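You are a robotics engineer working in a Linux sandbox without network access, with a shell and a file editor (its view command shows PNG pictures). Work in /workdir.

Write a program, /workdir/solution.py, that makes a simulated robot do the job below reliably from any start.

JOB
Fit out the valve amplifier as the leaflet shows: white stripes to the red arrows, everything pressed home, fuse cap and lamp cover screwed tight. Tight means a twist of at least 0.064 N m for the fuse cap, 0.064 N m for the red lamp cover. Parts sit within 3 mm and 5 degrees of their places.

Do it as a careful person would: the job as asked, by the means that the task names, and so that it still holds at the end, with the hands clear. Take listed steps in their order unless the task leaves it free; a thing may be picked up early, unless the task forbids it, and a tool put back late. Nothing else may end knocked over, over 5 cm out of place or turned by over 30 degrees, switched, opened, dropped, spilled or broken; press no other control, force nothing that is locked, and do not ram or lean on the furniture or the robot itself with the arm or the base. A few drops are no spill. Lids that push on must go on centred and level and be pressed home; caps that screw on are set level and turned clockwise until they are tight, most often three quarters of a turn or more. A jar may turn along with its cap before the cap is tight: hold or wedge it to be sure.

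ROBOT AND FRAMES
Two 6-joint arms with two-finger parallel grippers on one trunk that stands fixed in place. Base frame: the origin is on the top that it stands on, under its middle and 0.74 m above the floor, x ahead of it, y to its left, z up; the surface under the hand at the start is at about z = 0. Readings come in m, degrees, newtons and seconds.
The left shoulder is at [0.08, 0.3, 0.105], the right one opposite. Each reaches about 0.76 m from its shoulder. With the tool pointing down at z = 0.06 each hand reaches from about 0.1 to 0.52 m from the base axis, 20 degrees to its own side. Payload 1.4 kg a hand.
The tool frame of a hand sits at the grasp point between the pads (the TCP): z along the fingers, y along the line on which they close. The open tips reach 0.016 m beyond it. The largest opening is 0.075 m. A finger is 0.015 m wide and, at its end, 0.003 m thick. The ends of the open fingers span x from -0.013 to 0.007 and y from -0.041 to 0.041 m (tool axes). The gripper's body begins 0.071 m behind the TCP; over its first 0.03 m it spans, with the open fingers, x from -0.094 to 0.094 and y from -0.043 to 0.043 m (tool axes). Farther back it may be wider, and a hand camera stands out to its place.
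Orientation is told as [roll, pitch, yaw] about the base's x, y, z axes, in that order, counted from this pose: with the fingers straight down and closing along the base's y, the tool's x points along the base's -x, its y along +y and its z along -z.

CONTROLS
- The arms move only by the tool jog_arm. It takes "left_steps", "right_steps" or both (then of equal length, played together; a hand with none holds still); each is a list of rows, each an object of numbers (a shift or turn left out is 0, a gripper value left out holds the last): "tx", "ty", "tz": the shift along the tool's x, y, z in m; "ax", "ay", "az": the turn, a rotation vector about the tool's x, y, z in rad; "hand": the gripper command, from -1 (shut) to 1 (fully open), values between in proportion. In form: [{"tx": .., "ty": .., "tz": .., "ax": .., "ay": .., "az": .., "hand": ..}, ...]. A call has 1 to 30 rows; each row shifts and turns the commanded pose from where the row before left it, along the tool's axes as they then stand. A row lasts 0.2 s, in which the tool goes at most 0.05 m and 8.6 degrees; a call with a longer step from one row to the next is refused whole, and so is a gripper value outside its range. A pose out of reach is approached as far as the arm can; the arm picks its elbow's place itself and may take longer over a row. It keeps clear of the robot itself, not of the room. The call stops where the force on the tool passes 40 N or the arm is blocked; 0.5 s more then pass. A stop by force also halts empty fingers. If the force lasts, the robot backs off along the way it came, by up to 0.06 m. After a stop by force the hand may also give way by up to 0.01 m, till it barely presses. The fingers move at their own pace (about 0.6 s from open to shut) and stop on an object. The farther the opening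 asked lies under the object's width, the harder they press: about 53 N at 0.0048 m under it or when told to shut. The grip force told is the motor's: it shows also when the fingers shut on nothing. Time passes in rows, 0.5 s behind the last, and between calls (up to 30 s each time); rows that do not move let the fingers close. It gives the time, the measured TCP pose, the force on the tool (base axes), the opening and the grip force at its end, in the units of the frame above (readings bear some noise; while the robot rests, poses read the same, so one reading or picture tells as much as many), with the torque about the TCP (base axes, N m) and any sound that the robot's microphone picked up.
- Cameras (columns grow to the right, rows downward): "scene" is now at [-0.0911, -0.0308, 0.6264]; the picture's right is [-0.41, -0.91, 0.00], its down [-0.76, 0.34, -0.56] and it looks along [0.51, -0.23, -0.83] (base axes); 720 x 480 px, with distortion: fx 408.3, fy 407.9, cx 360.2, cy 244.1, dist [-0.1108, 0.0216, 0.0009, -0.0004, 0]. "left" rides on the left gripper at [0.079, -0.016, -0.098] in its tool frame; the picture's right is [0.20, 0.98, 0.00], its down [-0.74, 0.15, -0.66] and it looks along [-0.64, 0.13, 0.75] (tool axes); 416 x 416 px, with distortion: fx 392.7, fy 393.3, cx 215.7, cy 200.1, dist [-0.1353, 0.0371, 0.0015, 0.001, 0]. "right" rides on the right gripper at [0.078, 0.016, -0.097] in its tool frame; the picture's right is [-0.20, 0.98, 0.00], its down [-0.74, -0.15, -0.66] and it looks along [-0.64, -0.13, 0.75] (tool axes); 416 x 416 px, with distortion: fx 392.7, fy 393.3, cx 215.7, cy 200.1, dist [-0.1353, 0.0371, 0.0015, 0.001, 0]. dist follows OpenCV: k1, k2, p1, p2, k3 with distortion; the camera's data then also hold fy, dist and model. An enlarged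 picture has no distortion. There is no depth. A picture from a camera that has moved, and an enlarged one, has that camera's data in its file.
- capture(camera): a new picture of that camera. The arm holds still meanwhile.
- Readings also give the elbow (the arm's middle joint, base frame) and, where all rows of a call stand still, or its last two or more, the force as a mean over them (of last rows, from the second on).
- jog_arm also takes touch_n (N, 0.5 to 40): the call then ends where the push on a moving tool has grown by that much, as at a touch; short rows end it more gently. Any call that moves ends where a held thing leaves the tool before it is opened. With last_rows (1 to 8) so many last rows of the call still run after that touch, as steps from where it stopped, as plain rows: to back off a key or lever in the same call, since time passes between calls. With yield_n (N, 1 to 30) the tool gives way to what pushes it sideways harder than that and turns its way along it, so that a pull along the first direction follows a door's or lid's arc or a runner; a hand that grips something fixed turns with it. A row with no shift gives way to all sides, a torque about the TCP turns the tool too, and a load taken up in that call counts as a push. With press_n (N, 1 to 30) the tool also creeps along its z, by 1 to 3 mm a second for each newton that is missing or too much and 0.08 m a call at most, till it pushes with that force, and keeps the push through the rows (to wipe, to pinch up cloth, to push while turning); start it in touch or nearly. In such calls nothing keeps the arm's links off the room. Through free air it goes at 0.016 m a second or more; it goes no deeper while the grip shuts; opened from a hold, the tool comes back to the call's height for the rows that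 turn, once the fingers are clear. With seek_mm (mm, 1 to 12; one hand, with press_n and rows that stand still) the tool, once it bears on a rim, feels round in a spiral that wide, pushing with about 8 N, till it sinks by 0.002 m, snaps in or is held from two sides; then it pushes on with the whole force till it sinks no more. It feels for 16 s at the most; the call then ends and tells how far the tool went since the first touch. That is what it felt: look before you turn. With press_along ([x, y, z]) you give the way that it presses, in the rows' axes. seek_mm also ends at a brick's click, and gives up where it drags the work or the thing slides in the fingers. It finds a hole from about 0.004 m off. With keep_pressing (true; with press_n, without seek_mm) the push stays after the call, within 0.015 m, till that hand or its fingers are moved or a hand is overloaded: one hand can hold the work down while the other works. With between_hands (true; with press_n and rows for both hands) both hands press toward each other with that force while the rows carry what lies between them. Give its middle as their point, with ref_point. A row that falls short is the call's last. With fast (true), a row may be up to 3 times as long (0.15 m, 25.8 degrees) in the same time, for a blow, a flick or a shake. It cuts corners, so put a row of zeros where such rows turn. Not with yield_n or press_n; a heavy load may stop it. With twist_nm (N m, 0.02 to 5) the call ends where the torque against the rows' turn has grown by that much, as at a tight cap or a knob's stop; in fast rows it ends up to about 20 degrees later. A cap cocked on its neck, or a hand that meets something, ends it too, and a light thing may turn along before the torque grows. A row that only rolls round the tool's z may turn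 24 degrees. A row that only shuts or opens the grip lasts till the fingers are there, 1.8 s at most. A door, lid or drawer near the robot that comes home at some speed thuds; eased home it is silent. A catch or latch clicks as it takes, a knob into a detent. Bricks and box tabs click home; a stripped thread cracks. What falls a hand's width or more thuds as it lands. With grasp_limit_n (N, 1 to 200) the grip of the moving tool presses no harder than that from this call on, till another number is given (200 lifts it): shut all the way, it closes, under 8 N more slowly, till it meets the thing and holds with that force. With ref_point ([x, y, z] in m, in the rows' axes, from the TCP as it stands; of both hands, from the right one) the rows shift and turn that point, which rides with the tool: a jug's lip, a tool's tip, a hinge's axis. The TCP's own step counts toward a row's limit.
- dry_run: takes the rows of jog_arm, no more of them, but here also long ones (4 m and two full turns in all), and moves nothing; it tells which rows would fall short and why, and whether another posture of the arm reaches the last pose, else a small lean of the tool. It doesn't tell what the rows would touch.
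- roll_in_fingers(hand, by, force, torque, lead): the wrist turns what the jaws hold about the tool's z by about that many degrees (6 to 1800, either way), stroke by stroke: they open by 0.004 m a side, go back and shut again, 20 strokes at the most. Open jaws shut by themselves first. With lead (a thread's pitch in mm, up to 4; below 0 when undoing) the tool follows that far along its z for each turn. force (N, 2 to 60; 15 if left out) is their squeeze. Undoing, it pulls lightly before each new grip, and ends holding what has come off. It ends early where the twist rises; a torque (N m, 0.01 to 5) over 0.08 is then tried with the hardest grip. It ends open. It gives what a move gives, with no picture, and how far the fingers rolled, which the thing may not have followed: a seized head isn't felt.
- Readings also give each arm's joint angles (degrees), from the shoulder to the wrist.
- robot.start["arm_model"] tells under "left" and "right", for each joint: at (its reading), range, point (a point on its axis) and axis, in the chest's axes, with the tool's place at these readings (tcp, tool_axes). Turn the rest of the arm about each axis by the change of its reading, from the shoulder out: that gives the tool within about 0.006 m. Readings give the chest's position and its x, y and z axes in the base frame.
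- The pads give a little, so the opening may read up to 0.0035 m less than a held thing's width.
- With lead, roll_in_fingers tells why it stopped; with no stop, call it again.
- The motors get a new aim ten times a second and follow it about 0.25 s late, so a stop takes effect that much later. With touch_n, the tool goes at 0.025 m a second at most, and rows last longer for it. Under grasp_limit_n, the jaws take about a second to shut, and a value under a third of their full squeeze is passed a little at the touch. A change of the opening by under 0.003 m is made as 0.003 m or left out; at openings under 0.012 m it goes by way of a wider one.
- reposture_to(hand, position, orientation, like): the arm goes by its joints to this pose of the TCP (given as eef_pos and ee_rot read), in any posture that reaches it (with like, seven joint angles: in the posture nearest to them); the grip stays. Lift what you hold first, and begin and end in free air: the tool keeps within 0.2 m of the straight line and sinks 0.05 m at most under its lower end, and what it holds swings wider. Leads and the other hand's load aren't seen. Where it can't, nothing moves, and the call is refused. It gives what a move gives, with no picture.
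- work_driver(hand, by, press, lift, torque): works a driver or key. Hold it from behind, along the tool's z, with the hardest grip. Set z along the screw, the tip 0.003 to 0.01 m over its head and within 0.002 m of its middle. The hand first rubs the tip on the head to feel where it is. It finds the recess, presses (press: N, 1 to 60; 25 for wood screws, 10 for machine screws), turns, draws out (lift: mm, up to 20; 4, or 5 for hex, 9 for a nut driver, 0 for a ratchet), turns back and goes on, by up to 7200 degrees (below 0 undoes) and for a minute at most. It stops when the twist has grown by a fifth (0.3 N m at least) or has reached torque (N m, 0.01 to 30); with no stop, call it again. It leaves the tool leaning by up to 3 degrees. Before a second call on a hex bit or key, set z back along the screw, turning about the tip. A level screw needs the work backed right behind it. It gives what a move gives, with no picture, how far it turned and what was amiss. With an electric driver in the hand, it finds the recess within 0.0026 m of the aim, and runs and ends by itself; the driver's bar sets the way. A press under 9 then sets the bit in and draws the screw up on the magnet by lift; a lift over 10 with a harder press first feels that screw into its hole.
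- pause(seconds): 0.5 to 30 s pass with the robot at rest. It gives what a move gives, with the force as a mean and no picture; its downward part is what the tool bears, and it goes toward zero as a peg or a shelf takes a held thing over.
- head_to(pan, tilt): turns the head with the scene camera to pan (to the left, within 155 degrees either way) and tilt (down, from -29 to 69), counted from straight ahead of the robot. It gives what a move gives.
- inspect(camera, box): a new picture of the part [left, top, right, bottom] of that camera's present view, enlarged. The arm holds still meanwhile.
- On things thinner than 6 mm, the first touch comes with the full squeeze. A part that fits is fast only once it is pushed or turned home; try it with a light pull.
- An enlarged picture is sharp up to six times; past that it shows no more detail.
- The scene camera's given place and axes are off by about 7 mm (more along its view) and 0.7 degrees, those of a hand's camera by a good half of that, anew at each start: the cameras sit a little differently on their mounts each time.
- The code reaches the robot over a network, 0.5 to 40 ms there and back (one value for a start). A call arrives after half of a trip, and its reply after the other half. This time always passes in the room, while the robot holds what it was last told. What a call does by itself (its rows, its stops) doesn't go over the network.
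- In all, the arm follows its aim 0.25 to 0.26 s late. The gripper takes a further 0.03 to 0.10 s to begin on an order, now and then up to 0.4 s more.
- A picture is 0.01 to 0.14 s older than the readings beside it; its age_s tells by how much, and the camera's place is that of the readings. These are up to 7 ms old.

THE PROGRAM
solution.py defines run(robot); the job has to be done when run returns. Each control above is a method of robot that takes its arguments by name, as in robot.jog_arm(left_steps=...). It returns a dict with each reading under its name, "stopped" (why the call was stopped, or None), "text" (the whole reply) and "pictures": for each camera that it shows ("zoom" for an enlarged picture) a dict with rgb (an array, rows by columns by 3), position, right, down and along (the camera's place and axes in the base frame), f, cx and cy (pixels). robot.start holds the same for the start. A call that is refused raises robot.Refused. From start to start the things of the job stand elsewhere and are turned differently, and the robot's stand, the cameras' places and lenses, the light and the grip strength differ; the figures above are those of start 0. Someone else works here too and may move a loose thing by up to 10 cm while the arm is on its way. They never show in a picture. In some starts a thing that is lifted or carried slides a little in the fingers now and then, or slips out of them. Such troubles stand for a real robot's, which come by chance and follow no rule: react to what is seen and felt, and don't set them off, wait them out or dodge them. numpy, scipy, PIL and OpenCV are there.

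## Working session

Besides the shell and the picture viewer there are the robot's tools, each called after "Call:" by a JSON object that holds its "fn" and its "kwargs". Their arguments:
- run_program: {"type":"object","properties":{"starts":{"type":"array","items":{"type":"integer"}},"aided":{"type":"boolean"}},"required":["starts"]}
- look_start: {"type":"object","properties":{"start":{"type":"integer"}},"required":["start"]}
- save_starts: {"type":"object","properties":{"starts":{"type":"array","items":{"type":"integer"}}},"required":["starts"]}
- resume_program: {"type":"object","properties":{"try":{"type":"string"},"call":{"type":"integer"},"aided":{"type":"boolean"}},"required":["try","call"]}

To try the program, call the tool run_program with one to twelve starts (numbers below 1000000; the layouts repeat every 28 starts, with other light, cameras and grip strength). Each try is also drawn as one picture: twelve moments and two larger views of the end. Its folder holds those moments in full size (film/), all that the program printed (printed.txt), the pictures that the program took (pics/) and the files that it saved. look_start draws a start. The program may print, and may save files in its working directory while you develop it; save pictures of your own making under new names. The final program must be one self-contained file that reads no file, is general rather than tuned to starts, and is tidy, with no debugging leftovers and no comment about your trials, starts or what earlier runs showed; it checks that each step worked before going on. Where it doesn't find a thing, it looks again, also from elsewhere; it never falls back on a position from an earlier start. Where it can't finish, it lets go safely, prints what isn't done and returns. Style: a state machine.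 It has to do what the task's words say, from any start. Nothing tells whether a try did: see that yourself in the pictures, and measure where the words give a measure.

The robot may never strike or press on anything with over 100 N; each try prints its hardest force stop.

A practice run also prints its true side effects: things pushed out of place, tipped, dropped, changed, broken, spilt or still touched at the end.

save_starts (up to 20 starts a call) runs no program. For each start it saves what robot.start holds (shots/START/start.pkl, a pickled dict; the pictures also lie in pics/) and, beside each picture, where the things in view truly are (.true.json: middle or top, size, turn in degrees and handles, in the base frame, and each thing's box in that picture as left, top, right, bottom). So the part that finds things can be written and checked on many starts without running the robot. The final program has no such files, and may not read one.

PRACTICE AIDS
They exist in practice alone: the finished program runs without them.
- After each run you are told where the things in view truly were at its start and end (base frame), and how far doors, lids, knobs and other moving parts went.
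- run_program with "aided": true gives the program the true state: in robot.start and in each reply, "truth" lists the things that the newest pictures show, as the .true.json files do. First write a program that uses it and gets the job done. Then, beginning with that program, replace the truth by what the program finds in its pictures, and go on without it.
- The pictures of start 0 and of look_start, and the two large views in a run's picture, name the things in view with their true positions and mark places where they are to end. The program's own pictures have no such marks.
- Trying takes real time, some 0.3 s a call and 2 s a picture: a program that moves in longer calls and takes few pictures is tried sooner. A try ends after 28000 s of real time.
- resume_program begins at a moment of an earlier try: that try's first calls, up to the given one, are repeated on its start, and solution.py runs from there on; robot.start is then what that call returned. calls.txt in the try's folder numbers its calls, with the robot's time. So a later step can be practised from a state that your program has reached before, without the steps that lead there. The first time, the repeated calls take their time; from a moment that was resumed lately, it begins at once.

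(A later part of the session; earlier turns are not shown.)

```bash
cd /workdir; cat src/85_hands.py
```

```text
# ----------------------------------------------------------------------------
# Taking parts, putting them down and fitting them
# ----------------------------------------------------------------------------

SCREWING_SQUEEZE, TIGHT_TWIST, THREAD_ANGLE = 40.0, 0.17, 3.1 * 360 * DEG
LIGHT_PUSH, PUSHES_IN_HAND, PUSHES_ON_TOP = 2.0, (9, 18, 23), (18, 25, 30, 34)
TRIES_ASIDE = (0.0, 0.0, 0.6, -0.6, 0.0)


class Hands:
    """The work of the hand that holds a part."""

    def __init__(self, rig, bench, arms, eyes):
        self.rig, self.bench, self.arms, self.eyes = rig, bench, arms, eyes
        self.opening, self.width = FULL_OPENING, 0.0

    def settle_at(self, tool, speed=0.06, tolerance=0.002):
        """Glides to a pose; where the arm comes to rest too far off it, it draws back a little and comes again, better aimed."""
        rig, side, aside = self.rig, self.arms.side, 0 * UP
        lead, back = rig.lead_toward(side, tool), 0.008 * unit(rig.tool(side)[:3, 3] - tool[:3, 3])
        rig.glide(side, tool, speed, lead)
        for _ in range(3):
            miss = rig.tool(side)[:3, 3] - tool[:3, 3]
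            aside = np.clip(aside - miss / 2, -0.004, 0.004)
            joints = joints_for(side, shifted(tool, aside + np.outer((1, 1, 0.4, 0), back)))
            if np.linalg.norm(miss) < tolerance or np.isnan(joints).any():
                return
            rig.jog(side, joints + np.outer((0, 0, 1, 1), lead))

    def come_to(self, pick):
        """Brings the open hand from just short of a hold into it."""
        rig, side = self.rig, pick.side
        self.opening = pick.opening
        if abs(rig.aim[side] - pick.opening) > 0.002:
            rig.set_fingers(side, pick.opening)
        rig.glide(side, shifted(pick.tool, 0.7 * pick.way))
        self.settle_at(pick.tool)

    def take(self, part, pick):
        rig, arms, side = self.rig, self.arms, pick.side
        self.come_to(pick)
        rig.set_fingers(side, 0.0)
        grip, height = pinched(part.kind, inverse(rig.tool(side)) @ part.frame)
        self.width = rig.width(side)
        narrowest = 2 * part.kind.radius_at(height + np.array([-0.006, 0.006])).min() - 0.0037
        if not max(narrowest, 0.6 * part.kind.radius) < self.width < pick.opening - 0.003:
            raise Mistaken(f"the fingers did not close on the {part.kind.name}")
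        arms.held, arms.grip, part.handled, rig.heard = part, grip, True, ""

    def holds(self):
        return self.arms.held is not None and self.rig.width(self.arms.side) > 0.6 * self.width

    def make_sure_of_hold(self):
        if not self.holds():
            raise Trouble(f"the {self.arms.held.kind.name} has slipped out of the fingers")

    def foot(self):
        return apply(self.rig.tool(self.arms.side), self.arms.grip[:3, 3])

    def push(self, force):
        return self.rig.push(self.arms.side, self.arms.grip[:3, 3], force)

    def lift(self, straight):
        """Draws the part straight up by so much, or else takes the best way into the clear; it is let go if it is stuck."""
        rig, side, part, start = self.rig, self.arms.side, self.arms.held, self.foot()[2]
        tool = rig.tool(side)
        way = straight * UP if straight else way_off(rig.calibration, self.arms.router(side, self.width), tool, HOVER)[0]
        rig.glide(side, shifted(tool, way), 0.06)
        if self.foot()[2] < start + straight - 0.012 and self.push(-PUSHES_IN_HAND[-1]) < start + 0.006:
            self.arms.follow()
            self.let_go()
            raise Stuck(f"the {part.kind.name} is stuck")
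        self.arms.follow()
        self.make_sure_of_hold()
        part.seat = None

    def let_go(self):
        rig, arms, part = self.rig, self.arms, self.arms.held
        rig.ease(arms.side)
        rig.set_fingers(arms.side, self.opening)
        arms.held = None
        self.back_off(part)

    def back_off(self, part):
        rig, side = self.rig, self.arms.side
        tool = rig.tool(side)
        way, _ = way_from(rig.calibration, self.bench, part, side, self.opening, tool)
        rig.glide(side, shifted(tool, way))

    def put_back(self, pick):
        """Returns what the hand holds to where it was taken."""
        if np.linalg.norm(self.rig.tool(pick.side)[:3, 3] - pick.tool[:3, 3]) > 0.05:
            self.arms.travel(pick.side, joints_for(pick.side, shifted(pick.tool, pick.way)))
        self.settle_at(pick.tool, 0.04, 0.004)
        self.arms.follow()
        self.let_go()

    def lookouts(self, place, frame):
        """Tool poses from which to aim at a place: right over it, or first drawn back if the part would hide it."""
        arms, calibration = self.arms, self.rig.calibration
        over = shifted(frame, place.lift * UP) @ inverse(arms.grip)
        if isinstance(place, (Hole, Seat)) and over[2, 0] > 0.45:
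            tools = shifted(over, np.array([[0.0], [0.02]]) * UP - (0.026 + arms.held.kind.radius) * unit(over[:3, 0] * (1, 1, 0)))
            yield from tools[room_for(calibration, arms.router(arms.side, self.width), tools) > 0.005][:1]
        yield over

    def aim(self, place, frame, level=None):
        """Looks at the held part and its place; returns the pose in which it is to end there."""
        bench, part, foot = self.bench, self.arms.held, frame[:3, 3]
        self.make_sure_of_hold()
        if isinstance(place, Rest):
            sight = self.eyes.look_in_hand(level=level)
            if isinstance(place, Hole):
                self.eyes.find_rack(sight, 0.002 if level is None else 0.004)
                self.arms.follow()
                foot = bench.hole_near(foot)
        else:
            post = np.array([*foot[:2], DECK_Z])
            sight = self.eyes.look_in_hand(post + 0.01 * np.vstack([circle(4), 2.5 * UP]), level)
            if place.holder:
                foot = foot + self.eyes.find_holder(sight, place.holder, post) - post
        keyed = isinstance(place, Seat) and part.kind.stripe
        return along_axis(frame[:3, 2], foot, (frame if keyed else part.frame)[:3, 0])

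    def line_up(self, place, frame):
        """Moves the part until it shows right over its place; returns the pose in which it is to end."""
        rig, arms = self.rig, self.arms
        for _ in range(3):
            frame = self.aim(place, frame)
            column = shifted(frame @ inverse(arms.grip), np.linspace(place.lift, 0, 4)[:, None] * UP)
            step = step_between(rig.tool(arms.side), column[0])
            room = room_for(rig.calibration, empty_hand(arms.side, self.width, self.bench.obstacles([arms.held])), column)
            if room.min() < -0.0015 or np.linalg.norm(step[3:]) > 30 * DEG:
                raise Trouble(f"the {arms.held.kind.name} sits too differently in the fingers")
            if np.linalg.norm(step[:3]) < 0.005 and np.linalg.norm(step[3:]) < 5 * DEG:
                break
            rig.glide(arms.side, column[0], lead=rig.lead_toward(arms.side, column[0]))
        return frame

    def tool_at(self, frame, height):
        """The tool's pose with the part over its own, and its foot so high."""
        return shifted(frame, (height - frame[2, 3]) * UP) @ inverse(self.arms.grip)

    def lower_in(self, place, frame):
        """Lowers the part past each ledge from a hover just over it, stirring it where it is held up; returns whether it is down.

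        What goes over something is always stirred on the last ledge, as that is too low to be told by the height alone.
        """
        rig, arms = self.rig, self.arms
        for ledge, floor in zip(place.ledges, [*np.add(place.ledges[1:], 0.004), frame[2, 3]]):
            descent = Descent(rig, arms.side, arms.grip[:3, 3], self.tool_at(frame, ledge + 0.004))
            descent.hover_at(descent.target, place.play / 2)
            height, past = descent.feel_down(ledge, floor), max(ledge - 0.005, floor + 0.002)
            for anyway in (ledge == place.ledges[-1] < place.rim, False):
                if (anyway or height > past) and not rig.latches():
                    height = self.stir(frame, height, 0.001 + 3 * place.play)
            if height > past or rig.latches():
                return rig.latches() != 0
        return True

    def stir(self, frame, height, radius):
        """Draws the foot to and fro through its place in ever new directions, under a light push; returns how high it then is."""
        side, foot, middle = self.arms.side, self.arms.grip[:3, 3], self.tool_at(frame, height)
        ways = np.repeat(circle(16)[7 * np.arange(9) % 16], 3, axis=0) * np.resize([0.4, 1, 1], 27)[:, None]
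        self.rig.jog(side, [bent(side, joints_for(side, shifted(middle, radius * way)), foot, LIGHT_PUSH * (0.5 * way - 1.5 * UP))
                            for way in [*ways, 0 * UP]])
        return self.push(4 * LIGHT_PUSH)

    def slanted(self, place, frame, way, tilt, along, height):
        """The tool's pose with the part leaning by a share of the slant, and its foot so far along a way and so high."""
        turn = Rotation.from_rotvec(tilt * np.copysign(place.slant, place.slide) * np.cross(UP, way)).as_matrix()
        return pose(turn @ frame[:3, :3], np.append(frame[:2, 3], height) + along * way) @ inverse(self.arms.grip)

    def slides(self, place, frame):
        """The ways along which the arm has room to slide the part in; best are those in the arm's own plane."""
        arms, reach = self.arms, abs(place.slide)
        across = link_frames(arms.side, joints_for(arms.side, self.tool_at(frame, place.rim)))[0][:3, 1]
        router = empty_hand(arms.side, self.width, self.bench.obstacles([arms.held]))
        for line in (np.cross(UP, across), across) if reach else ():
            ways = [way for way in (line, -line) if room_for(self.rig.calibration, router, np.array(
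                [self.slanted(place, frame, way, 1, along, place.rim + up) for along, up in ((-reach, 0.015), (reach / 2, -0.003))])).min() > 0.002]
            if ways:
                return ways
        return []

    def slide_in(self, place, frame, way):
        """Draws the leaning part over the rim until its edge catches in the hole, and rights it; returns whether it is in."""
        rig, side, foot, reach = self.rig, self.arms.side, self.arms.grip[:3, 3], abs(place.slide)

        def posture(tilt, along, height, force=0 * UP):
            return bent(side, joints_for(side, self.slanted(place, frame, way, tilt, along * reach, height)), foot, force)

        top = place.rim + 0.003 + 1.5 * reach * np.sin(place.slant)
        rig.jog(side, [posture(0, 0, top + 0.003), posture(0.5, -0.5, top + 0.005)])
        descent = Descent(rig, side, foot, self.slanted(place, frame, way, 1, -reach, top))
        descent.hover_at(descent.target, reach / 3)
        rig.jog(side, descent.lead + [posture(1, -1, (top + place.rim) / 2), posture(1, -1, place.rim - 0.001),
                                      posture(1, -1, place.rim - 0.001, -LIGHT_PUSH / 2 * UP)])
        touch = min(self.foot()[2], place.rim + 0.002) - 0.001
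        drawing = [posture(1, 1.4 * share - 1, touch, LIGHT_PUSH * (share * way - UP)) for share in (0.25, 0.5, 0.75, 1)]
        righting = [posture(tilt, 0.4, touch - 0.002 * (1 - tilt), LIGHT_PUSH * (way - UP)) for tilt in (0.8, 0.6, 0.4, 0.2, 0, 0)]
        rig.jog(side, descent.lead * (1, 0, 0, 0, 1, 1) + (drawing + righting))
        height = self.push(2 * LIGHT_PUSH)
        if height > max(touch - 0.0028, place.rim - 0.005):
            return False
        rig.glide(side, shifted(rig.tool(side), min(frame[2, 3] - height - 0.001, -0.002) * UP), 0.025)
        return self.foot()[2] < max(touch - 0.0055, frame[2, 3] + 0.003)

    def touch_rim(self, place, frame):
        """Sets the part down on the rim beside the hole, to learn how high its foot is; returns whether it has met the rim."""
        rig, side = self.rig, self.arms.side
        beside_hole = shifted(frame, 2 * place.slide * unit(rig.tool(side)[:3, 1] * (1, 1, 0)))
        descent = Descent(rig, side, self.arms.grip[:3, 3], self.tool_at(beside_hole, place.rim + 0.008))
        descent.hover_at(descent.target, 0.001)
        return descent.feel_down(place.rim, place.rim - 0.011) > place.rim - 0.008

    def feed_in(self, place, frame):
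        """Gets the part into its place in light touches, with a new look after each miss; returns its pose there."""
        self.rig.heard = ""
        for attempt, aside in enumerate(TRIES_ASIDE):
            ways = self.slides(place, frame)
            if ways:
                way = ways[attempt % len(ways)]
                is_down = self.slide_in(place, shifted(frame, aside * place.slide * np.cross(UP, ways[0])), way)
            else:
                is_down = self.lower_in(place, frame)
            if is_down and (isinstance(place, Hole) or np.linalg.norm((self.foot() - frame[:3, 3])[:2]) < 0.007):
                return frame
            on_rim = self.foot()[2] > place.rim - 0.004
            if not on_rim and ways:
                self.lift(place.rim + 0.012 - self.foot()[2])
                on_rim = self.touch_rim(place, frame)
            if not on_rim:
                self.lift(place.rim + 0.012 - self.foot()[2])
            frame = self.aim(place, frame, place.rim if on_rim else None)
        raise Trouble(f"the {self.arms.held.kind.name} does not go in")

    def put_down(self, rest, frame):
        arms, part = self.arms, self.arms.held
        if isinstance(rest, Hole):
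            frame = self.feed_in(rest, self.line_up(rest, frame))
        else:
            try:
                frame = self.line_up(rest, frame)
            except Mistaken:
                part.handled = part.oriented = False
            self.settle_at(shifted(frame, -0.0015 * UP) @ inverse(arms.grip), 0.04, 0.004)
        self.make_sure_of_hold()
        arms.follow()
        part.move_to(frame[:3, 3], frame[:3, 2])
        part.examined = part.handled and frame[2, 2] > 0.99
        self.let_go()

    def press_home(self, seat):
        """Pushes the part till it snaps in, as hard as fingers and wrist allow; or lightly to its level, if it does not snap."""
        rig, arms = self.rig, self.arms
        if seat.snaps:
            for force in np.unique(np.minimum(PUSHES_IN_HAND, rig.most_push(arms.side, arms.grip[:3, 3]))):
                if not rig.latches():
                    self.push(force)
            if rig.latches() < 0:
                raise Trouble(f"the {seat.kind.name} has loosened what is under it")
        elif not any(self.foot()[2] < seat.level + 0.002 or self.push(force) < seat.level + 0.003 for force in (5, 10)):
            raise Trouble(f"the {seat.kind.name} does not go home")

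    def insert(self, seat, frame):
        part = self.arms.held
        frame = self.line_up(seat, frame)
        if part.kind.stripe and not part.stripe_seen:
            raise Trouble(f"the stripe of the {part.kind.name} does not show")
        frame = self.feed_in(seat, frame)
        part.seat = seat
        self.press_home(seat)
        part.frame = frame
        self.let_go()
        part.frame = shifted(frame, -seat.drop * UP)

    def press_on_top(self, part, pick):
        """Pushes a part that is in its seat with the fingertips, ever harder, till it snaps."""
        rig, side, tips = self.rig, pick.side, TIP_Z * UP
        rig.heard, self.opening, above = "", pick.opening, shifted(pick.tool, 0.006 * UP)
        rig.glide(side, shifted(above, 0.007 * UP))
        descent = Descent(rig, side, tips, above)
        descent.hover_at(above, 0.001)
        descent.sink(0.009)
        is_there = rig.push(side, tips, 9) > part.point(part.kind.length)[2] - 0.007
        for force in PUSHES_ON_TOP:
            if is_there and rig.latches() < 1:
                rig.push(side, tips, force)
        rig.ease(side)
        rig.glide(side, shifted(rig.tool(side), 0.008 * UP))
        self.back_off(part)
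        if not is_there:
            raise Mistaken(f"no {part.kind.name} is under the fingertips")

    def twist_after(self, side, postures):
        """Turns what the fingers hold; returns the torque that this takes, which is endless where they skid round it."""
        try:
            self.rig.jog(side, postures, fast=True)
        except Trouble:
            if "left the tool" in str(self.rig.reply["stopped"]):
                return np.inf
            raise
        return self.rig.twist(side)

    def screw_tight(self, part, pick, arc):
        """Turns a cap clockwise in strokes along an arc of tool poses, till its thread is used up and it is tight twice running.

        The twist that counts as tight is the one asked for and the friction of the wrist on top.
        """
        rig, side = self.rig, pick.side
        ahead, back = joints_for(side, shifted(arc, -0.003 * UP)), joints_for(side, arc)
        self.come_to(pick)
        turned, twists, stretches = 0.0, [], np.array_split(np.arange(len(arc))[::-2][::-1], 1 + len(arc) // 12)
        while turned < 2 * THREAD_ANGLE:
            rig.set_fingers(side, 0.0, SCREWING_SQUEEZE)
            if rig.width(side) < 0.0135:
                raise Mistaken(f"no {part.kind.name} is between the fingers")
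            twists.append(max([self.twist_after(side, ahead[rows]) for rows in stretches]))
            turned += (len(arc) - 1) * ARC_STEP
            rig.set_fingers(side, pick.opening)
            if turned > THREAD_ANGLE and min(twists[-2:]) > TIGHT_TWIST:
                return self.back_off(part)
            rig.jog(side, np.concatenate([back[::-3], back[[0, 0]]]), fast=True)
        raise Trouble(f"the {part.kind.name} does not get tight")
```

```bash
cd /workdir; cat src/90_job.py
```

```text
# ----------------------------------------------------------------------------
# The job
# ----------------------------------------------------------------------------

MOST_SETBACKS, MOST_SETBACKS_OF_SEAT, MOST_LEGS = 60, 12, 110
MOST_STRIPE_ERROR = 4 * DEG


class State(enum.Enum):
    """Each state is worked by the job's method of that name, which returns the next state."""

    PREPARE = "prepare"
    SURVEY = "survey"
    SEARCH = "search"
    CHOOSE = "choose"
    APPROACH = "approach"
    GRASP = "grasp"
    CARRY = "carry"
    SET_DOWN = "set_down"
    INSERT = "insert"
    CONFIRM = "confirm"
    LOOK_AGAIN = "look_again"
    PRESS = "press"
    SCREW = "screw"
    RECOVER = "recover"
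    FINISH = "finish"
    DONE = "done"


class Job:
    def __init__(self, robot):
        self.rig, self.seats = Rig(robot), leaflet_seats()
        self.bench = self.arms = self.eyes = self.hands = None
        self.seat = self.part = self.plan = self.pick = self.place = self.frame = self.goal = None
        self.may_seat = self.calibrated = False
        self.failed_in = self.trouble = self.lost = None
        self.setbacks = self.legs = self.rack_tries = self.seat_tries = 0

    def run(self):
        state = State.PREPARE
        while state is not State.DONE:
            try:
                state = getattr(self, state.value)()
            except Trouble as trouble:
                print(f"{state.value}: {trouble}")
                self.setbacks, self.trouble = self.setbacks + 1, trouble
                if state is not State.RECOVER:
                    self.failed_in = state
                state = State.RECOVER if self.setbacks < MOST_SETBACKS else State.FINISH

    def future_solids(self, seats):
        return [solid for seat in seats if not seat.done for solid in Part(seat.kind, seat.frame(self.bench.chassis)).solids()]

    def plan_for(self, part, seat):
        return Plan(self.rig.calibration, self.bench, part, [seat], self.future_solids(self.seats))

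    # Getting to know the bench

    def prepare(self):
        rig = self.rig
        place = find_chassis(rig.lenses["scene"])
        for y in (0.0, -0.3, 0.3):
            place = place or find_chassis(rig.turn_head(np.array([0.35, y, 0.0])))
        if place is None:
            print("The chassis is nowhere to be seen.")
            return State.FINISH
        rig.calibration.place_chassis(*place)
        self.bench = Bench(rig.calibration.chassis)
        self.arms = Arms(rig, self.bench)
        self.eyes = Eyes(rig, self.bench, self.arms)
        self.hands = Hands(rig, self.bench, self.arms, self.eyes)
        self.arms.park_both()
        self.eyes.calibrate()
        self.calibrated = True
        return State.SURVEY

    def survey(self):
        self.arms.park_both()
        self.eyes.survey()
        return State.SEARCH

    def search(self):
        """Looks for missing parts. One that was lost at its seat and shows nowhere may be cocked there, and will be felt for."""
        if any(self.bench.missing(seat.kind) for seat in self.seats if not seat.done) and self.eyes.search():
            return State.SEARCH
        if self.lost and self.bench.missing(self.lost.kind):
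            self.bench.parts.append(self.lost)
            self.lost.seat.redone = True
        self.lost = None
        return State.CHOOSE

    # Choosing what to do next

    def choose(self):
        open_seats = [seat for seat in self.seats if not seat.done]
        due = [seat for seat in open_seats if seat.step == open_seats[0].step and seat.setbacks < MOST_SETBACKS_OF_SEAT]
        if not due or self.legs > MOST_LEGS:
            return State.FINISH
        self.seat = min(due, key=lambda seat: (self.bench.part_in(seat) is None, seat.setbacks // 2))
        self.part = self.bench.part_in(self.seat)
        if self.part and self.part.fitted:
            return State.PRESS if self.seat.snaps else State.SCREW
        for part in self.bench.loose():
            if part.sure and not part.safe and self.gets_shut_in(part) and self.move_aside(part):
                return State.APPROACH
        parts = [self.part] if self.part else [part for part in self.bench.loose(self.seat.kind) if not part.seat]
        choices = []
        for part in parts:
            plan = self.plan_for(part, self.seat)
            pick = plan.pick(True, self.rig)
            if pick and pick.cost < HOPELESS:
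                choices.append((pick.cost + part.setbacks + 5 * (not part.sure), plan, pick))
        if not any(part.sure for part in parts) and (not choices or self.seat.setbacks % 4 == 2):
            self.seat.setbacks += 3
            return State.SURVEY
        if choices:
            _, self.plan, self.pick = min(choices, key=lambda choice: choice[0])
            self.part, self.may_seat = self.plan.part, True
            return State.APPROACH
        for thing in (self.seat, *parts):
            thing.setbacks += 1
        near = [(min(np.linalg.norm(other.middle - part.middle) for part in parts), other) for other in self.bench.loose()]
        for distance, other in sorted(near, key=lambda entry: entry[0]):
            if 0 < distance < 0.12 and self.move_aside(other):
                return State.APPROACH
        return State.CHOOSE

    def gets_shut_in(self, part):
        """Whether the parts that are fitted before this one would leave no good hold on it; it is asked only once."""
        own = [seat for seat in self.seats if seat.kind is part.kind and not seat.done]
        part.safe = True
        if not own:
            return False
        before = self.future_solids([seat for seat in self.seats if seat.step <= own[0].step and own != [seat]])
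        if gaps(before, part.middle[None] + 0.05 * UP, 0.09, floor=False) > 0.05:
            return False
        ways = Reaches(self.rig.calibration, self.bench.obstacles([part]) + before, part, [rest_of(part)[0]], grasps_of(part.kind), 0.3)
        return ways.cost.min(initial=np.inf) > 1.1

    def move_aside(self, part):
        """Plans to bring a part to a good rest before its turn; returns whether that can be done."""
        self.plan = self.plan_for(part, min((seat for seat in self.seats if seat.kind is part.kind), key=lambda seat: seat.done))
        self.part, self.may_seat = part, False
        self.pick = self.plan.pick(False, self.rig)
        return self.pick is not None and self.pick.cost < HOPELESS

    # One leg of a part's way

    def approach(self):
        """Looks at the part from just short of the hold, until the best hold is the one that the hand is at."""
        rig, arms, part = self.rig, self.arms, self.part
        self.legs += 1
        for looks in range(1, 8):
            self.goal = self.pick.side, joints_for(self.pick.side, self.pick.tool)
            hovers = part.examined and (part.oriented or part.kind is not SHIELD)
            if not hovers:
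                self.eyes.examine(part)
                part.setbacks += part.kind is SHIELD and not part.oriented
            else:
                hover = shifted(self.pick.tool, self.pick.way)
                arms.travel(self.pick.side, joints_for(self.pick.side, hover), self.pick.opening)
                self.eyes.check(part)
            self.pick = self.plan.pick(self.may_seat, rig, max(looks - 1, 1))
            if self.pick is None:
                raise Trouble(f"there is no hold on the {part.kind.name}")
            step = step_between(rig.tool(arms.side), shifted(self.pick.tool, self.pick.way))
            if hovers and self.pick.side == arms.side and np.linalg.norm(step[:3]) < 0.02 and np.linalg.norm(step[3:]) < 20 * DEG:
                return State.GRASP
        raise Trouble(f"no hold on the {part.kind.name} stays good")

    def grasp(self):
        self.hands.take(self.part, self.pick)
        self.hands.lift(self.part.depth)
        self.eyes.look_in_hand()
        self.rack_tries, self.seat_tries = 2, (2 * self.part.stripe_seen if self.part.kind.stripe else 3) * self.may_seat
        return State.CARRY

    def carry(self):
        arms = self.arms
        puts = self.plan.puts(arms.side, self.pick.opening, arms.grip, self.seat_tries > 0, self.rack_tries > 0)
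        for self.place, self.frame in itertools.islice(puts, 12):
            self.goal = arms.side, joints_for(arms.side, self.frame @ inverse(arms.grip))
            for tool in self.hands.lookouts(self.place, self.frame):
                if arms.can_reach(joints_for(arms.side, tool)):
                    if isinstance(self.place, Hole):
                        self.eyes.look_at_rack(self.goal[1])
                        self.hands.make_sure_of_hold()
                    arms.travel(arms.side, joints_for(arms.side, tool))
                    return State.SET_DOWN if isinstance(self.place, Rest) else State.INSERT
        self.hands.put_back(self.pick)
        raise Trouble(f"there is no place for the {self.part.kind.name} as it was held")

    def set_down(self):
        self.hands.put_down(self.place, self.frame)
        return State.CHOOSE

    def insert(self):
        self.hands.insert(self.seat, self.frame)
        return State.CONFIRM

    # Making a part fast in its seat

    def confirm(self):
        """Sees whether the part sits as it should. One that is still to be pressed home will also be felt for."""
        self.goal, seen = None, self.eyes.find_seated(self.part)
        return self.accept(seen) if seen or self.seat.snaps or self.seat.redone else State.LOOK_AGAIN

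    def look_again(self):
        self.eyes.view(self.part)
        seen = self.eyes.find_seated(self.part)
        if seen is None:
            raise Mistaken(f"the {self.part.kind.name} does not show in its seat")
        return self.accept(seen)

    def accept(self, seen):
        """Leaves the part in its seat, unless it shows with its stripe off the arrow."""
        part, seat = self.part, self.seat
        if seen and seen.stripe_seen and not seat.redone:
            if abs(heading((inverse(seat.frame(self.bench.chassis)) @ seen.frame)[:3, 0])) > MOST_STRIPE_ERROR:
                part.frame, part.fitted, seat.redone = along_axis(UP, part.frame[:3, 3], seen.frame[:3, 0]), False, True
                raise Trouble(f"the stripe of the {part.kind.name} is off the arrow")
        part.fitted, seat.done = True, self.rig.latches() > 0 if seat.snaps else part.kind not in SCREWED
        return State.CHOOSE

    def hover_at(self, pick):
        """Brings the hand to just short of a hold on the seated part; returns how far that shows from where it was expected."""
        part = self.part
        if pick is None:
            raise Trouble(f"there is no room to make the {part.kind.name} fast")
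        part.shunned.append((pick.side, joints_for(pick.side, pick.tool)))
        self.arms.travel(pick.side, joints_for(pick.side, shifted(pick.tool, pick.way)), pick.opening)
        seen = self.eyes.find_seated(part)
        shift = (seen.middle - part.middle) * (1, 1, 0) if seen else 0 * UP
        pick.tool = shifted(pick.tool, shift)
        return shift

    def press(self):
        pick = pressing_hold(self.rig.calibration, self.bench, self.part)
        self.hover_at(pick)
        self.hands.press_on_top(self.part, pick)
        if self.rig.latches() < 1:
            self.part.fitted = False
            raise Trouble(f"the {self.part.kind.name} does not snap home")
        return State.CONFIRM

    def screw(self):
        pick, arc = turning_hold(self.rig.calibration, self.bench, self.part)
        shift = self.hover_at(pick)
        self.hands.screw_tight(self.part, pick, shifted(arc, shift))
        self.seat.done = True
        return State.CHOOSE

    # When something has not worked

    def recover(self):
        hands, part = self.hands, self.part
        for side in SIDES:
            self.rig.relax(side)
        if not self.calibrated:
            return State.PREPARE if self.setbacks < 3 else State.FINISH
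        if self.failed_in in (State.SURVEY, State.SEARCH, State.CHOOSE):
            return State.CHOOSE
        if self.goal:
            part.shunned.append(self.goal)
        part.setbacks += 1
        self.seat.setbacks += self.may_seat or part.seat is self.seat
        self.goal = None
        if hands.holds() and self.failed_in is not State.GRASP:
            return self.carry_on()
        if hands.holds():
            if isinstance(self.trouble, Mistaken):
                part.handled = part.oriented = False
            hands.put_back(self.pick)
            part.examined = False
            return State.SEARCH
        state = self.account_for(part)
        if self.failed_in not in (State.APPROACH, State.CONFIRM, State.LOOK_AGAIN):
            self.rig.set_fingers(self.arms.side, max(hands.opening, self.rig.width(self.arms.side)))
            hands.back_off(part)
        return state

    def account_for(self, part):
        """Settles what has become of the part, which is not in the hand after a setback; returns the next state."""
        seat, slipped = self.seat, self.arms.held is not None
        stuck, missed = isinstance(self.trouble, Stuck), isinstance(self.trouble, Mistaken) and part.seat is seat
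        if slipped:
            self.arms.follow()
            self.arms.held = None
        home = shifted(seat.frame(self.bench.chassis), -seat.drop * UP)
        at_seat = part.kind is seat.kind and np.linalg.norm((part.frame - home)[:2, 3]) < 0.01
        state = State.SEARCH
        if stuck and at_seat and self.failed_in is State.GRASP:
            part.fitted, seat.done = True, part.kind not in SCREWED
        elif at_seat and (slipped or stuck or missed and part.fitted):
            part.seat, part.frame, part.fitted, state = seat, home, False, State.LOOK_AGAIN
        elif (slipped or missed) and part in self.bench.parts:
            self.eyes.give_up(part)
            self.lost = part if self.failed_in is State.LOOK_AGAIN else None
        part.examined = part.seat is not None
        return state

    def carry_on(self):
        """Takes the held part off the place where it has failed, to try there anew or somewhere else."""
        failed_in, self.failed_in = self.failed_in, State.CARRY
        if failed_in in (State.SET_DOWN, State.INSERT):
            self.rack_tries -= failed_in is State.SET_DOWN
            self.seat_tries -= failed_in is State.INSERT
            self.hands.lift(max(self.frame[2, 3] + self.place.lift - self.hands.foot()[2], 0.002))
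            if failed_in is State.INSERT and self.part.kind is SHIELD and self.rig.latches() < 0:
                self.rig.heard, self.seat_tries = "", 0
                next(seat for seat in self.seats if seat.place == self.seat.place).done = False
        return State.CARRY

    def finish(self):
        try:
            if self.hands and self.hands.holds():
                self.seat_tries = self.rack_tries = 0
                self.carry()
                self.set_down()
            if self.arms:
                self.arms.park_both()
        except Trouble as trouble:
            print(f"finish: {trouble}")
        for seat in self.seats:
            if not seat.done:
                print(f"Not done: step {seat.step}, a {seat.kind.name}.")
        return State.DONE


def run(robot):
    Job(robot).run()
```

```bash
cd /workdir; cat src/80_eyes.py
```

```text
# ----------------------------------------------------------------------------
# Moving the arms about, and looking
# ----------------------------------------------------------------------------

class Arms:
    """Moves one arm at a time among all that is known, with the other one parked."""

    def __init__(self, rig, bench):
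        self.rig, self.bench = rig, bench
        self.side, self.held, self.grip = "right", None, None
        self.unexplored = [box(bench.chassis, (-0.2, -0.6, -0.1), (0.5, 0.6, 0.11))]

    def router(self, side, opening):
        on_tool, other = hand_spheres(side, opening), other_side(side)
        if self.held and side == self.side:
            spheres = self.held.spheres()
            on_tool = np.vstack([on_tool, np.column_stack([apply(self.grip, spheres[:, :3]), spheres[:, 3]])])
        return Router(side, self.bench.obstacles([self.held]) + self.unexplored + idle_arm(other, self.rig.joints(other)), on_tool)

    def move(self, side, goal, opening=None, tries=3):
        router = self.router(side, min(self.rig.width(side), opening or FULL_OPENING))
        rows = router.rows(router.route(self.rig.joints(side), goal))
        self.rig.calibration.local[side] = 0.0
        try:
            self.rig.jog(side, rows, opening, fast=True)
        except Astray:
            if tries == 1:
                raise
            self.move(side, goal, opening, tries - 1)

    def park(self, side):
        if sweep(self.rig.joints(side), PARK) > 1:
            self.move(side, PARK)

    def park_both(self):
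        for side in (self.side, other_side(self.side)):
            self.park(side)

    def can_reach(self, goal):
        try:
            self.router(self.side, self.rig.width(self.side)).route(self.rig.joints(self.side), goal)
        except Trouble:
            return False
        return True

    def travel(self, side, goal, opening=None):
        self.park(other_side(side))
        self.side = side
        self.move(side, goal, opening)

    def follow(self):
        """Brings the held part's pose up to date; returns the tool's."""
        tool = self.rig.tool(self.side)
        self.held.frame = tool @ self.grip
        return tool

    def views(self, side, point, distances):
        """Postures in which the hand's camera looks at a point from clear air, and its poses there."""
        swing, slope, roll, distance = (grid.ravel() for grid in np.meshgrid(
            heading(circle(18)), np.array([5, 20, 35, 48]) * DEG, heading(circle(18)), distances))
        turns = axis_turn(2, swing) @ axis_turn(1, slope) @ axis_turn(2, roll) @ TOOL_DOWN
        cameras = pose(turns, point + distance[:, None] * (0.12 * turns[..., 1] - turns[..., 2]))
        joints = joints_for(side, cameras @ inverse(self.rig.calibration.mount(side)))
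        good = np.flatnonzero(joint_margin(joints) > 6 * DEG)
        router = self.router(side, self.rig.width(side)) if self.held else empty_hand(side, FULL_OPENING, self.bench.obstacles() + self.unexplored)
        good = good[router.gaps(joints[good]) > 0.025]
        return joints[good], cameras[good]


class Eyes:
    """Keeps the bench and the calibration up to date from pictures."""

    def __init__(self, rig, bench, arms):
        self.rig, self.bench, self.arms = rig, bench, arms
        self.gains = {camera: np.ones(3) for camera in rig.lenses}
        self.unseen = np.zeros((0, 3))

    def screens(self, camera, without=(), fixtures=None):
        rig, solids = self.rig, list(self.bench.fixtures() if fixtures is None else fixtures)
        solids += [solid for part in self.bench.parts if part.sure and part not in without for solid in part.solids()]
        solids += [solid for side in SIDES for solid in arm_solids(side, rig.joints(side))[:1 if side == camera else None]]
        fingers = [corners for side in SIDES for corners in finger_corners(rig.tool(side), rig.width(side))]
        return Screens([solid.corners() for solid in solids] + fingers)

    def sight(self, picture, without=(), fixtures=None):
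        screens = self.screens(picture.camera, without, fixtures)
        gains = white_balance(picture, self.bench.chassis, screens)
        if gains is not None:
            self.gains[picture.camera] = gains
        return Sight(picture, self.gains[picture.camera], screens)

    def register(self, picture, reach):
        """Takes in the marks of the chassis that a picture shows; returns how many."""
        return self.rig.calibration.take_in(picture, self.screens(picture.camera), reach)

    # Calibrating

    def calibrate(self):
        rig, bench = self.rig, self.bench
        rig.turn_head(bench.chassis[:3, 3])
        corners = apply(bench.chassis, [(x, y, DECK_Z) for x in (-0.09, 0.09) for y in (-0.17, 0.17)])
        if not self.register(rig.look_closely("scene", corners), 0.025):
            raise Trouble("the chassis does not show clearly")
        for side in SIDES:
            bench.move_chassis(rig.calibration.chassis)
            self.calibrate_arm(side)
        rig.calibration.fix_chassis()
        bench.move_chassis(rig.calibration.chassis)

    def calibrate_arm(self, side):
        """Looks at the chassis in postures that differ as much as they can."""
        rig, used, pictures, good = self.rig, [], [], 0
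        for y in (0.1, -0.1, 0.05, -0.05, 0.0, 0.1, -0.1, 0.05, -0.05):
            joints, cameras = self.arms.views(side, apply(self.bench.chassis, (0, y + 0.03 * SIDES[side], DECK_Z)), (0.22, 0.28, 0.36))
            if len(joints) and good < 5:
                novelty = np.min([np.minimum(abs(joints - before)[:, 3:], 50 * DEG).sum(1) for before in used], 0) if used else 0
                best = np.argmin(8 * cameras[:, 2, 3] + 4 * cameras[:, 2, 2] + sweep(joints, rig.joints(side)) / 10 - novelty / (30 * DEG))
                used.append(joints[best])
                self.arms.travel(side, joints[best], FULL_OPENING)
                pictures.append(rig.look(side))
                good += self.register(pictures[-1], 0.025) > 0
        self.arms.park(side)
        rig.calibration.take_in_fingertips(pictures + [rig.look(side)], rig.width(side))
        if good < 2:
            raise Trouble(f"the {side} hand's camera does not find the chassis")

    # Finding parts

    def survey(self):
        """Goes over the whole mat with the head's camera."""
        rig, bench, wide, tiles = self.rig, self.bench, [], []
        for y in (-0.39, -0.165, 0.51, 0.285, 0.06):
            wide.append(rig.turn_head(apply(bench.chassis, (0, y, 0))))
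            for x in (-0.23, 0, 0.24):
                tile = rig.look_closely("scene", apply(bench.chassis, [(x + u, y + v, 0.02) for u in (-0.12, 0.12) for v in (-0.113, 0.113)]), 0.05)
                if tile:
                    self.register(tile, 0.012)
                    tiles.append(tile)
        rig.calibration.head_moved()
        for picture in wide + tiles:
            rig.calibration.locate(picture)
        sights = [self.sight(picture, fixtures=bench.fixtures()[:-4]) for picture in wide + tiles]
        bench.rack = fit_outline(sights, bench.rack, board_outline(RACK_HALF, RACK_TOP), "wood")
        bench.tray = fit_outline(sights, bench.tray, board_outline(TRAY_HALF, TRAY_TOP), "wood")
        bench.leaflet = fit_outline(sights, bench.leaflet, leaflet_outline, "pale")
        sights, screens = sights[len(wide):], self.screens("scene")
        for sight in sights:
            sight.screens = screens
        self.find_rack(max(sights, key=lambda sight: len(rack_holes(sight, bench.rack)[0])), 0.02)
        self.arms.unexplored, self.unseen = [], bench.ground_cells()
        self.take_stock(sights)

    def take_stock(self, sights):
        """Adds the missing parts that show to the bench, in the place of doubtful ones, and strikes off the ground that was seen."""
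        bench = self.bench
        bench.parts = [part for part in bench.parts if part.sure or not any(sight.sees(part.middle) for sight in sights)]
        fuse = find_fuse(sights, bench) if bench.missing(FUSE) else None
        bench.parts += [fuse] if fuse else []
        kinds = KINDS
        while kinds:
            found = [part for part in find_parts(sights, bench, [kind for kind in kinds if bench.missing(kind) > 0])
                     if not any(overlap(part, other) or overlap(other, part) for other in bench.parts)]
            bench.parts += found
            kinds = [kind for kind in KINDS if any(part.kind is kind and part.sure for part in found)]
        ranked = sorted(bench.parts, key=lambda part: -part.quality - part.fitted)
        bench.parts = [part for kind in KINDS for part in [part for part in ranked if part.kind is kind][:kind.count]]
        for sight in sights:
            pixels = sight.picture.project(self.unseen)
            bare = (sight.share(pixels, COLOURS.index("ground")) > 0.6) | (sight.picture.camera != "scene")
            self.unseen = self.unseen[~(bare & sight.picture.holds(pixels, 25) & sight.sees(self.unseen))]

    def review(self, picture, chosen=None):
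        """Measures the loose parts that a hand's picture shows whole, gives up those that are gone, and takes in new ones."""
        sight = self.sight(picture)
        for part in self.bench.loose():
            sight.screens = self.screens(picture.camera, [part])
            whole = sight.sees(part.corners() + 0.002 * UP).mean() > 0.8 and picture.scale_at(part.middle) < 0.0009
            if part is chosen or whole and not part.examined and not part.in_rack:
                met = refit(sight, self.bench, part)
                part.quality = max(met, part.quality)
                if met < DOUBTFUL * part.kind.least:
                    self.give_up(part)
        if chosen in self.bench.parts:
            self.bench.parts = [part for part in self.bench.parts if part is chosen or part.handled or not overlap(chosen, part)]
        sight.screens = self.screens(picture.camera)
        self.take_stock([sight])

    def give_up(self, part):
        """Strikes a part off the bench and marks the ground round it to be searched."""
        self.bench.parts.remove(part)
        self.bench.has_lost |= part.handled and beside(self.bench.deck, DECK_HALF, part.middle) < 0.03
        cells = self.bench.ground_cells()
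        far = np.linalg.norm((self.unseen - part.middle)[:, :2], axis=1) >= 0.13
        self.unseen = np.vstack([self.unseen[far], cells[np.linalg.norm((cells - part.middle)[:, :2], axis=1) < 0.13]])

    def search(self):
        """Looks with a hand's camera at the likeliest ground not yet seen; returns whether there was any."""
        rig, bench = self.rig, self.bench
        sure = [solid for part in bench.parts if part.sure for solid in part.solids()]
        while len(self.unseen):
            weights = bench.chance_of_parts(self.unseen) * (gaps(sure, self.unseen[:, None], 0.006, floor=False) > 0)
            for part in bench.parts:
                weights += (not part.sure) * 5 * (np.linalg.norm(self.unseen - part.middle, axis=1) < 0.025)
            apart = np.linalg.norm(self.unseen[:, None] - self.unseen, axis=-1)
            centre = np.argmax((apart < 0.07) @ weights)
            if weights[apart[centre] < 0.07].sum() < 2:
                break
            target, near, choices = self.unseen[centre], apart[centre] < 0.16, []
            screens = Screens([solid.corners() for solid in bench.fixtures() + sure])
            for side in SIDES:
                joints, cameras = self.arms.views(side, target, (0.24, 0.32))
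                effort = sweep(joints, rig.joints(side)) / 60 + 0.1 * (side != self.arms.side)
                for index in np.argsort(effort + cameras[:, 2, 2])[:120:2]:
                    pixels = rig.lenses[side].project(self.unseen[near], cameras[index])
                    shows = rig.lenses[side].holds(pixels, 30) & (pixels[:, 1] < 280) & ~screens.hide(cameras[index, :3, 3], self.unseen[near])
                    choices.append((weights[near] @ shows * np.exp(-effort[index]), side, joints[index]))
            gain, side, joints = max(choices, key=lambda choice: choice[0], default=(0, None, None))
            if gain > 1:
                self.arms.travel(side, joints, FULL_OPENING)
                picture = rig.look(side)
                self.register(picture, 0.008)
                self.review(picture)
                self.unseen = self.unseen[np.linalg.norm(self.unseen - target, axis=1) > 0.02]
                return True
            self.unseen = self.unseen[apart[centre] > 0.04]
        return False

    # Looking at the rack

    def find_rack(self, sight, doubt):
        """Measures the rack, which may be off by so much; returns whether enough of its holes show."""
        holes, pixels = rack_holes(sight, self.bench.rack)
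        rack = self.rig.calibration.take_in_rack(sight.picture, self.bench.rack, holes, pixels, doubt) if len(holes) > 1 else None
        if rack is not None:
            self.bench.move_rack(rack)
        return rack is not None

    def look_at_rack(self, posture):
        """Measures the rack from above, past the held part, with the arm near to the posture in which it is to work there."""
        rig, arms, side = self.rig, self.arms, self.arms.side
        holes = apply(self.bench.rack, np.insert(RACK_HOLES, 2, RACK_TOP + 0.002, axis=1))
        joints, cameras = arms.views(side, holes.mean(0), (0.24, 0.3))
        mount = rig.calibration.mount(side)
        points = apply(mount @ inverse(cameras), (holes[:, None] + 0.014 * circle(4)).reshape(-1, 3))
        hand = Screens(finger_corners(pose(), rig.width(side)) + [Part(arms.held.kind, arms.grip).corners()])
        lens, screens = rig.lenses[side], Screens([solid.corners() for solid in self.bench.obstacles([arms.held])])
        shows = lens.holds(lens.project(points, mount), 4) & ~hand.hide(mount[:3, 3], points)
        shows = shows.reshape(len(joints), -1, 4).all(-1)
        costs = abs(joints - posture) @ (3, 1, 1, 1, 2, 1) / (30 * DEG)
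        near = np.argsort(costs - shows.sum(1))[:30]
        counts = [np.sum(shows[index] & ~screens.hide(cameras[index, :3, 3], holes)) for index in near]
        for index in near[np.argsort(costs[near] - 5 * np.sqrt(counts))][:9:4]:
            if arms.can_reach(joints[index]):
                arms.travel(side, joints[index])
                arms.follow()
                if self.find_rack(self.sight(self.look_with_hand()), 0.008):
                    return

    # Looking at one part

    def look_with_hand(self):
        picture = self.rig.look(self.arms.side)
        self.register(picture, 0.008)
        return picture

    def look_at(self, part):
        """A sight of a part through the hand's camera, enlarged if the part is small."""
        sight = self.sight(self.look_with_hand(), [part])
        picture = self.rig.look_closely(self.arms.side, part.corners(), 0.018) if part.kind.length < 0.05 else None
        return self.sight(picture, [part]) if picture else sight

    def view(self, part):
        """Brings a hand's camera to a clear view of a part's side, and of its end if that tells which way round it is."""
        rig, choices = self.rig, []
        screens, slant = Screens([solid.corners() for solid in self.bench.obstacles([part])]), 0.6 if part.kind is SHIELD else 0.0
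        for side, distances in itertools.product(SIDES, ((0.2, 0.26), (0.33, 0.4))):
            joints, cameras = self.arms.views(side, part.middle, distances)
            facing = unit(cameras[:, :3, 3] - part.middle) @ part.frame[:3, 2]
            costs = sweep(joints, rig.joints(side)) / 15 + (side != self.arms.side) + 4 * np.maximum(abs(abs(facing) - slant), 0.3 - slant / 3)
            for index in np.argsort(costs)[:40]:
                upper_arm = Screens([idle_arm(side, joints[index])[0].corners()])
                hidden = np.any([some.hide(cameras[index, :3, 3], part.corners() + 0.002 * UP) for some in (screens, upper_arm)], 0).mean()
                choices.append((costs[index] + 10 * hidden + 15 * distances[0], side, joints[index]))
        if choices:
            _, side, joints = sorted(choices, key=lambda choice: choice[0])[min(7 * part.setbacks, len(choices) - 1)]
            self.arms.travel(side, joints, FULL_OPENING)

    def examine(self, part):
        self.view(part)
        self.review(self.look_with_hand(), part)
        if part not in self.bench.parts:
            raise Trouble(f"no {part.kind.name} shows where it was expected")
        part.examined = True

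    def check(self, part):
        """Measures a part once more from just short of the hold on it."""
        bench, sight = self.bench, self.look_at(part)
        if part.in_rack:
            self.find_rack(sight, 0.005)
        met = refit(sight, bench, part, 0.002)
        if met < DOUBTFUL * part.kind.least and not part.seat and sight.sees(part.corners() + 0.002 * UP).mean() > 0.45:
            part.examined = False
            raise Trouble(f"the {part.kind.name} does not show from above the hold")
        foot, axis = bench.rested(part)
        if met > part.kind.least and not part.seat:
            part.frame = self.rig.calibration.take_in_level(sight.picture, part.middle, foot[2] + axis[2] * part.kind.length / 2) @ part.frame

    def look_in_hand(self, target=None, level=None):
        """Measures how the part sits between the fingers, with its foot on the level if that is known.

        Returns the sight, which also takes in the target.
        """
        arms, rig, part = self.arms, self.rig, self.arms.held
        arms.follow()
        picture = self.look_with_hand()
        tool = arms.follow()
        if part.kind.length < 0.05:
            picture = rig.look_closely(arms.side, np.vstack([part.corners()] + ([] if target is None else [target])), 0.008) or picture
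        sight = self.sight(picture, [part])
        if fit_held(sight, part, tool) < 0.5 * part.kind.least:
            raise Mistaken(f"what the fingers hold does not look like the {part.kind.name}")
        if level is not None:
            ray = part.frame[:3, 3] - sight.eye
            part.frame = shifted(part.frame, ray * np.clip((level - part.frame[2, 3]) / ray[2], -0.015, 0.015))
        if part.kind.stripe:
            find_stripe(sight, part)
        arms.grip = inverse(tool) @ part.frame
        sight.screens = self.screens(arms.side, fixtures=[])
        return sight

    def find_holder(self, sight, kind, place):
        """Where the foot of a holder on the deck shows."""
        frame, met = fit_edges(sight, kind, pose(place=place), place, 0.0018 * np.eye(6)[:2])
        return frame[:3, 3] if met > DOUBTFUL * kind.least else place

    def find_seated(self, part):
        """A part in its seat as the hand's camera shows it from close by, or None where no such part shows."""
        sight = self.look_at(part)
        moves, starts = np.diag([0.001, 0.001, 0.0015, 1.5 * DEG, 1.5 * DEG, 0]), np.vstack([2 * circle(4), -1.5 * UP, 2.5 * UP])
        frame, met = fit_near(sight, part.kind, part.frame, part.frame[:3, 3], moves, starts @ np.eye(3, 6))
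        seen = Part(part.kind, frame)
        if part.kind.stripe:
            find_stripe(sight, seen)
        return seen if met > 0.85 * part.kind.least else None
```

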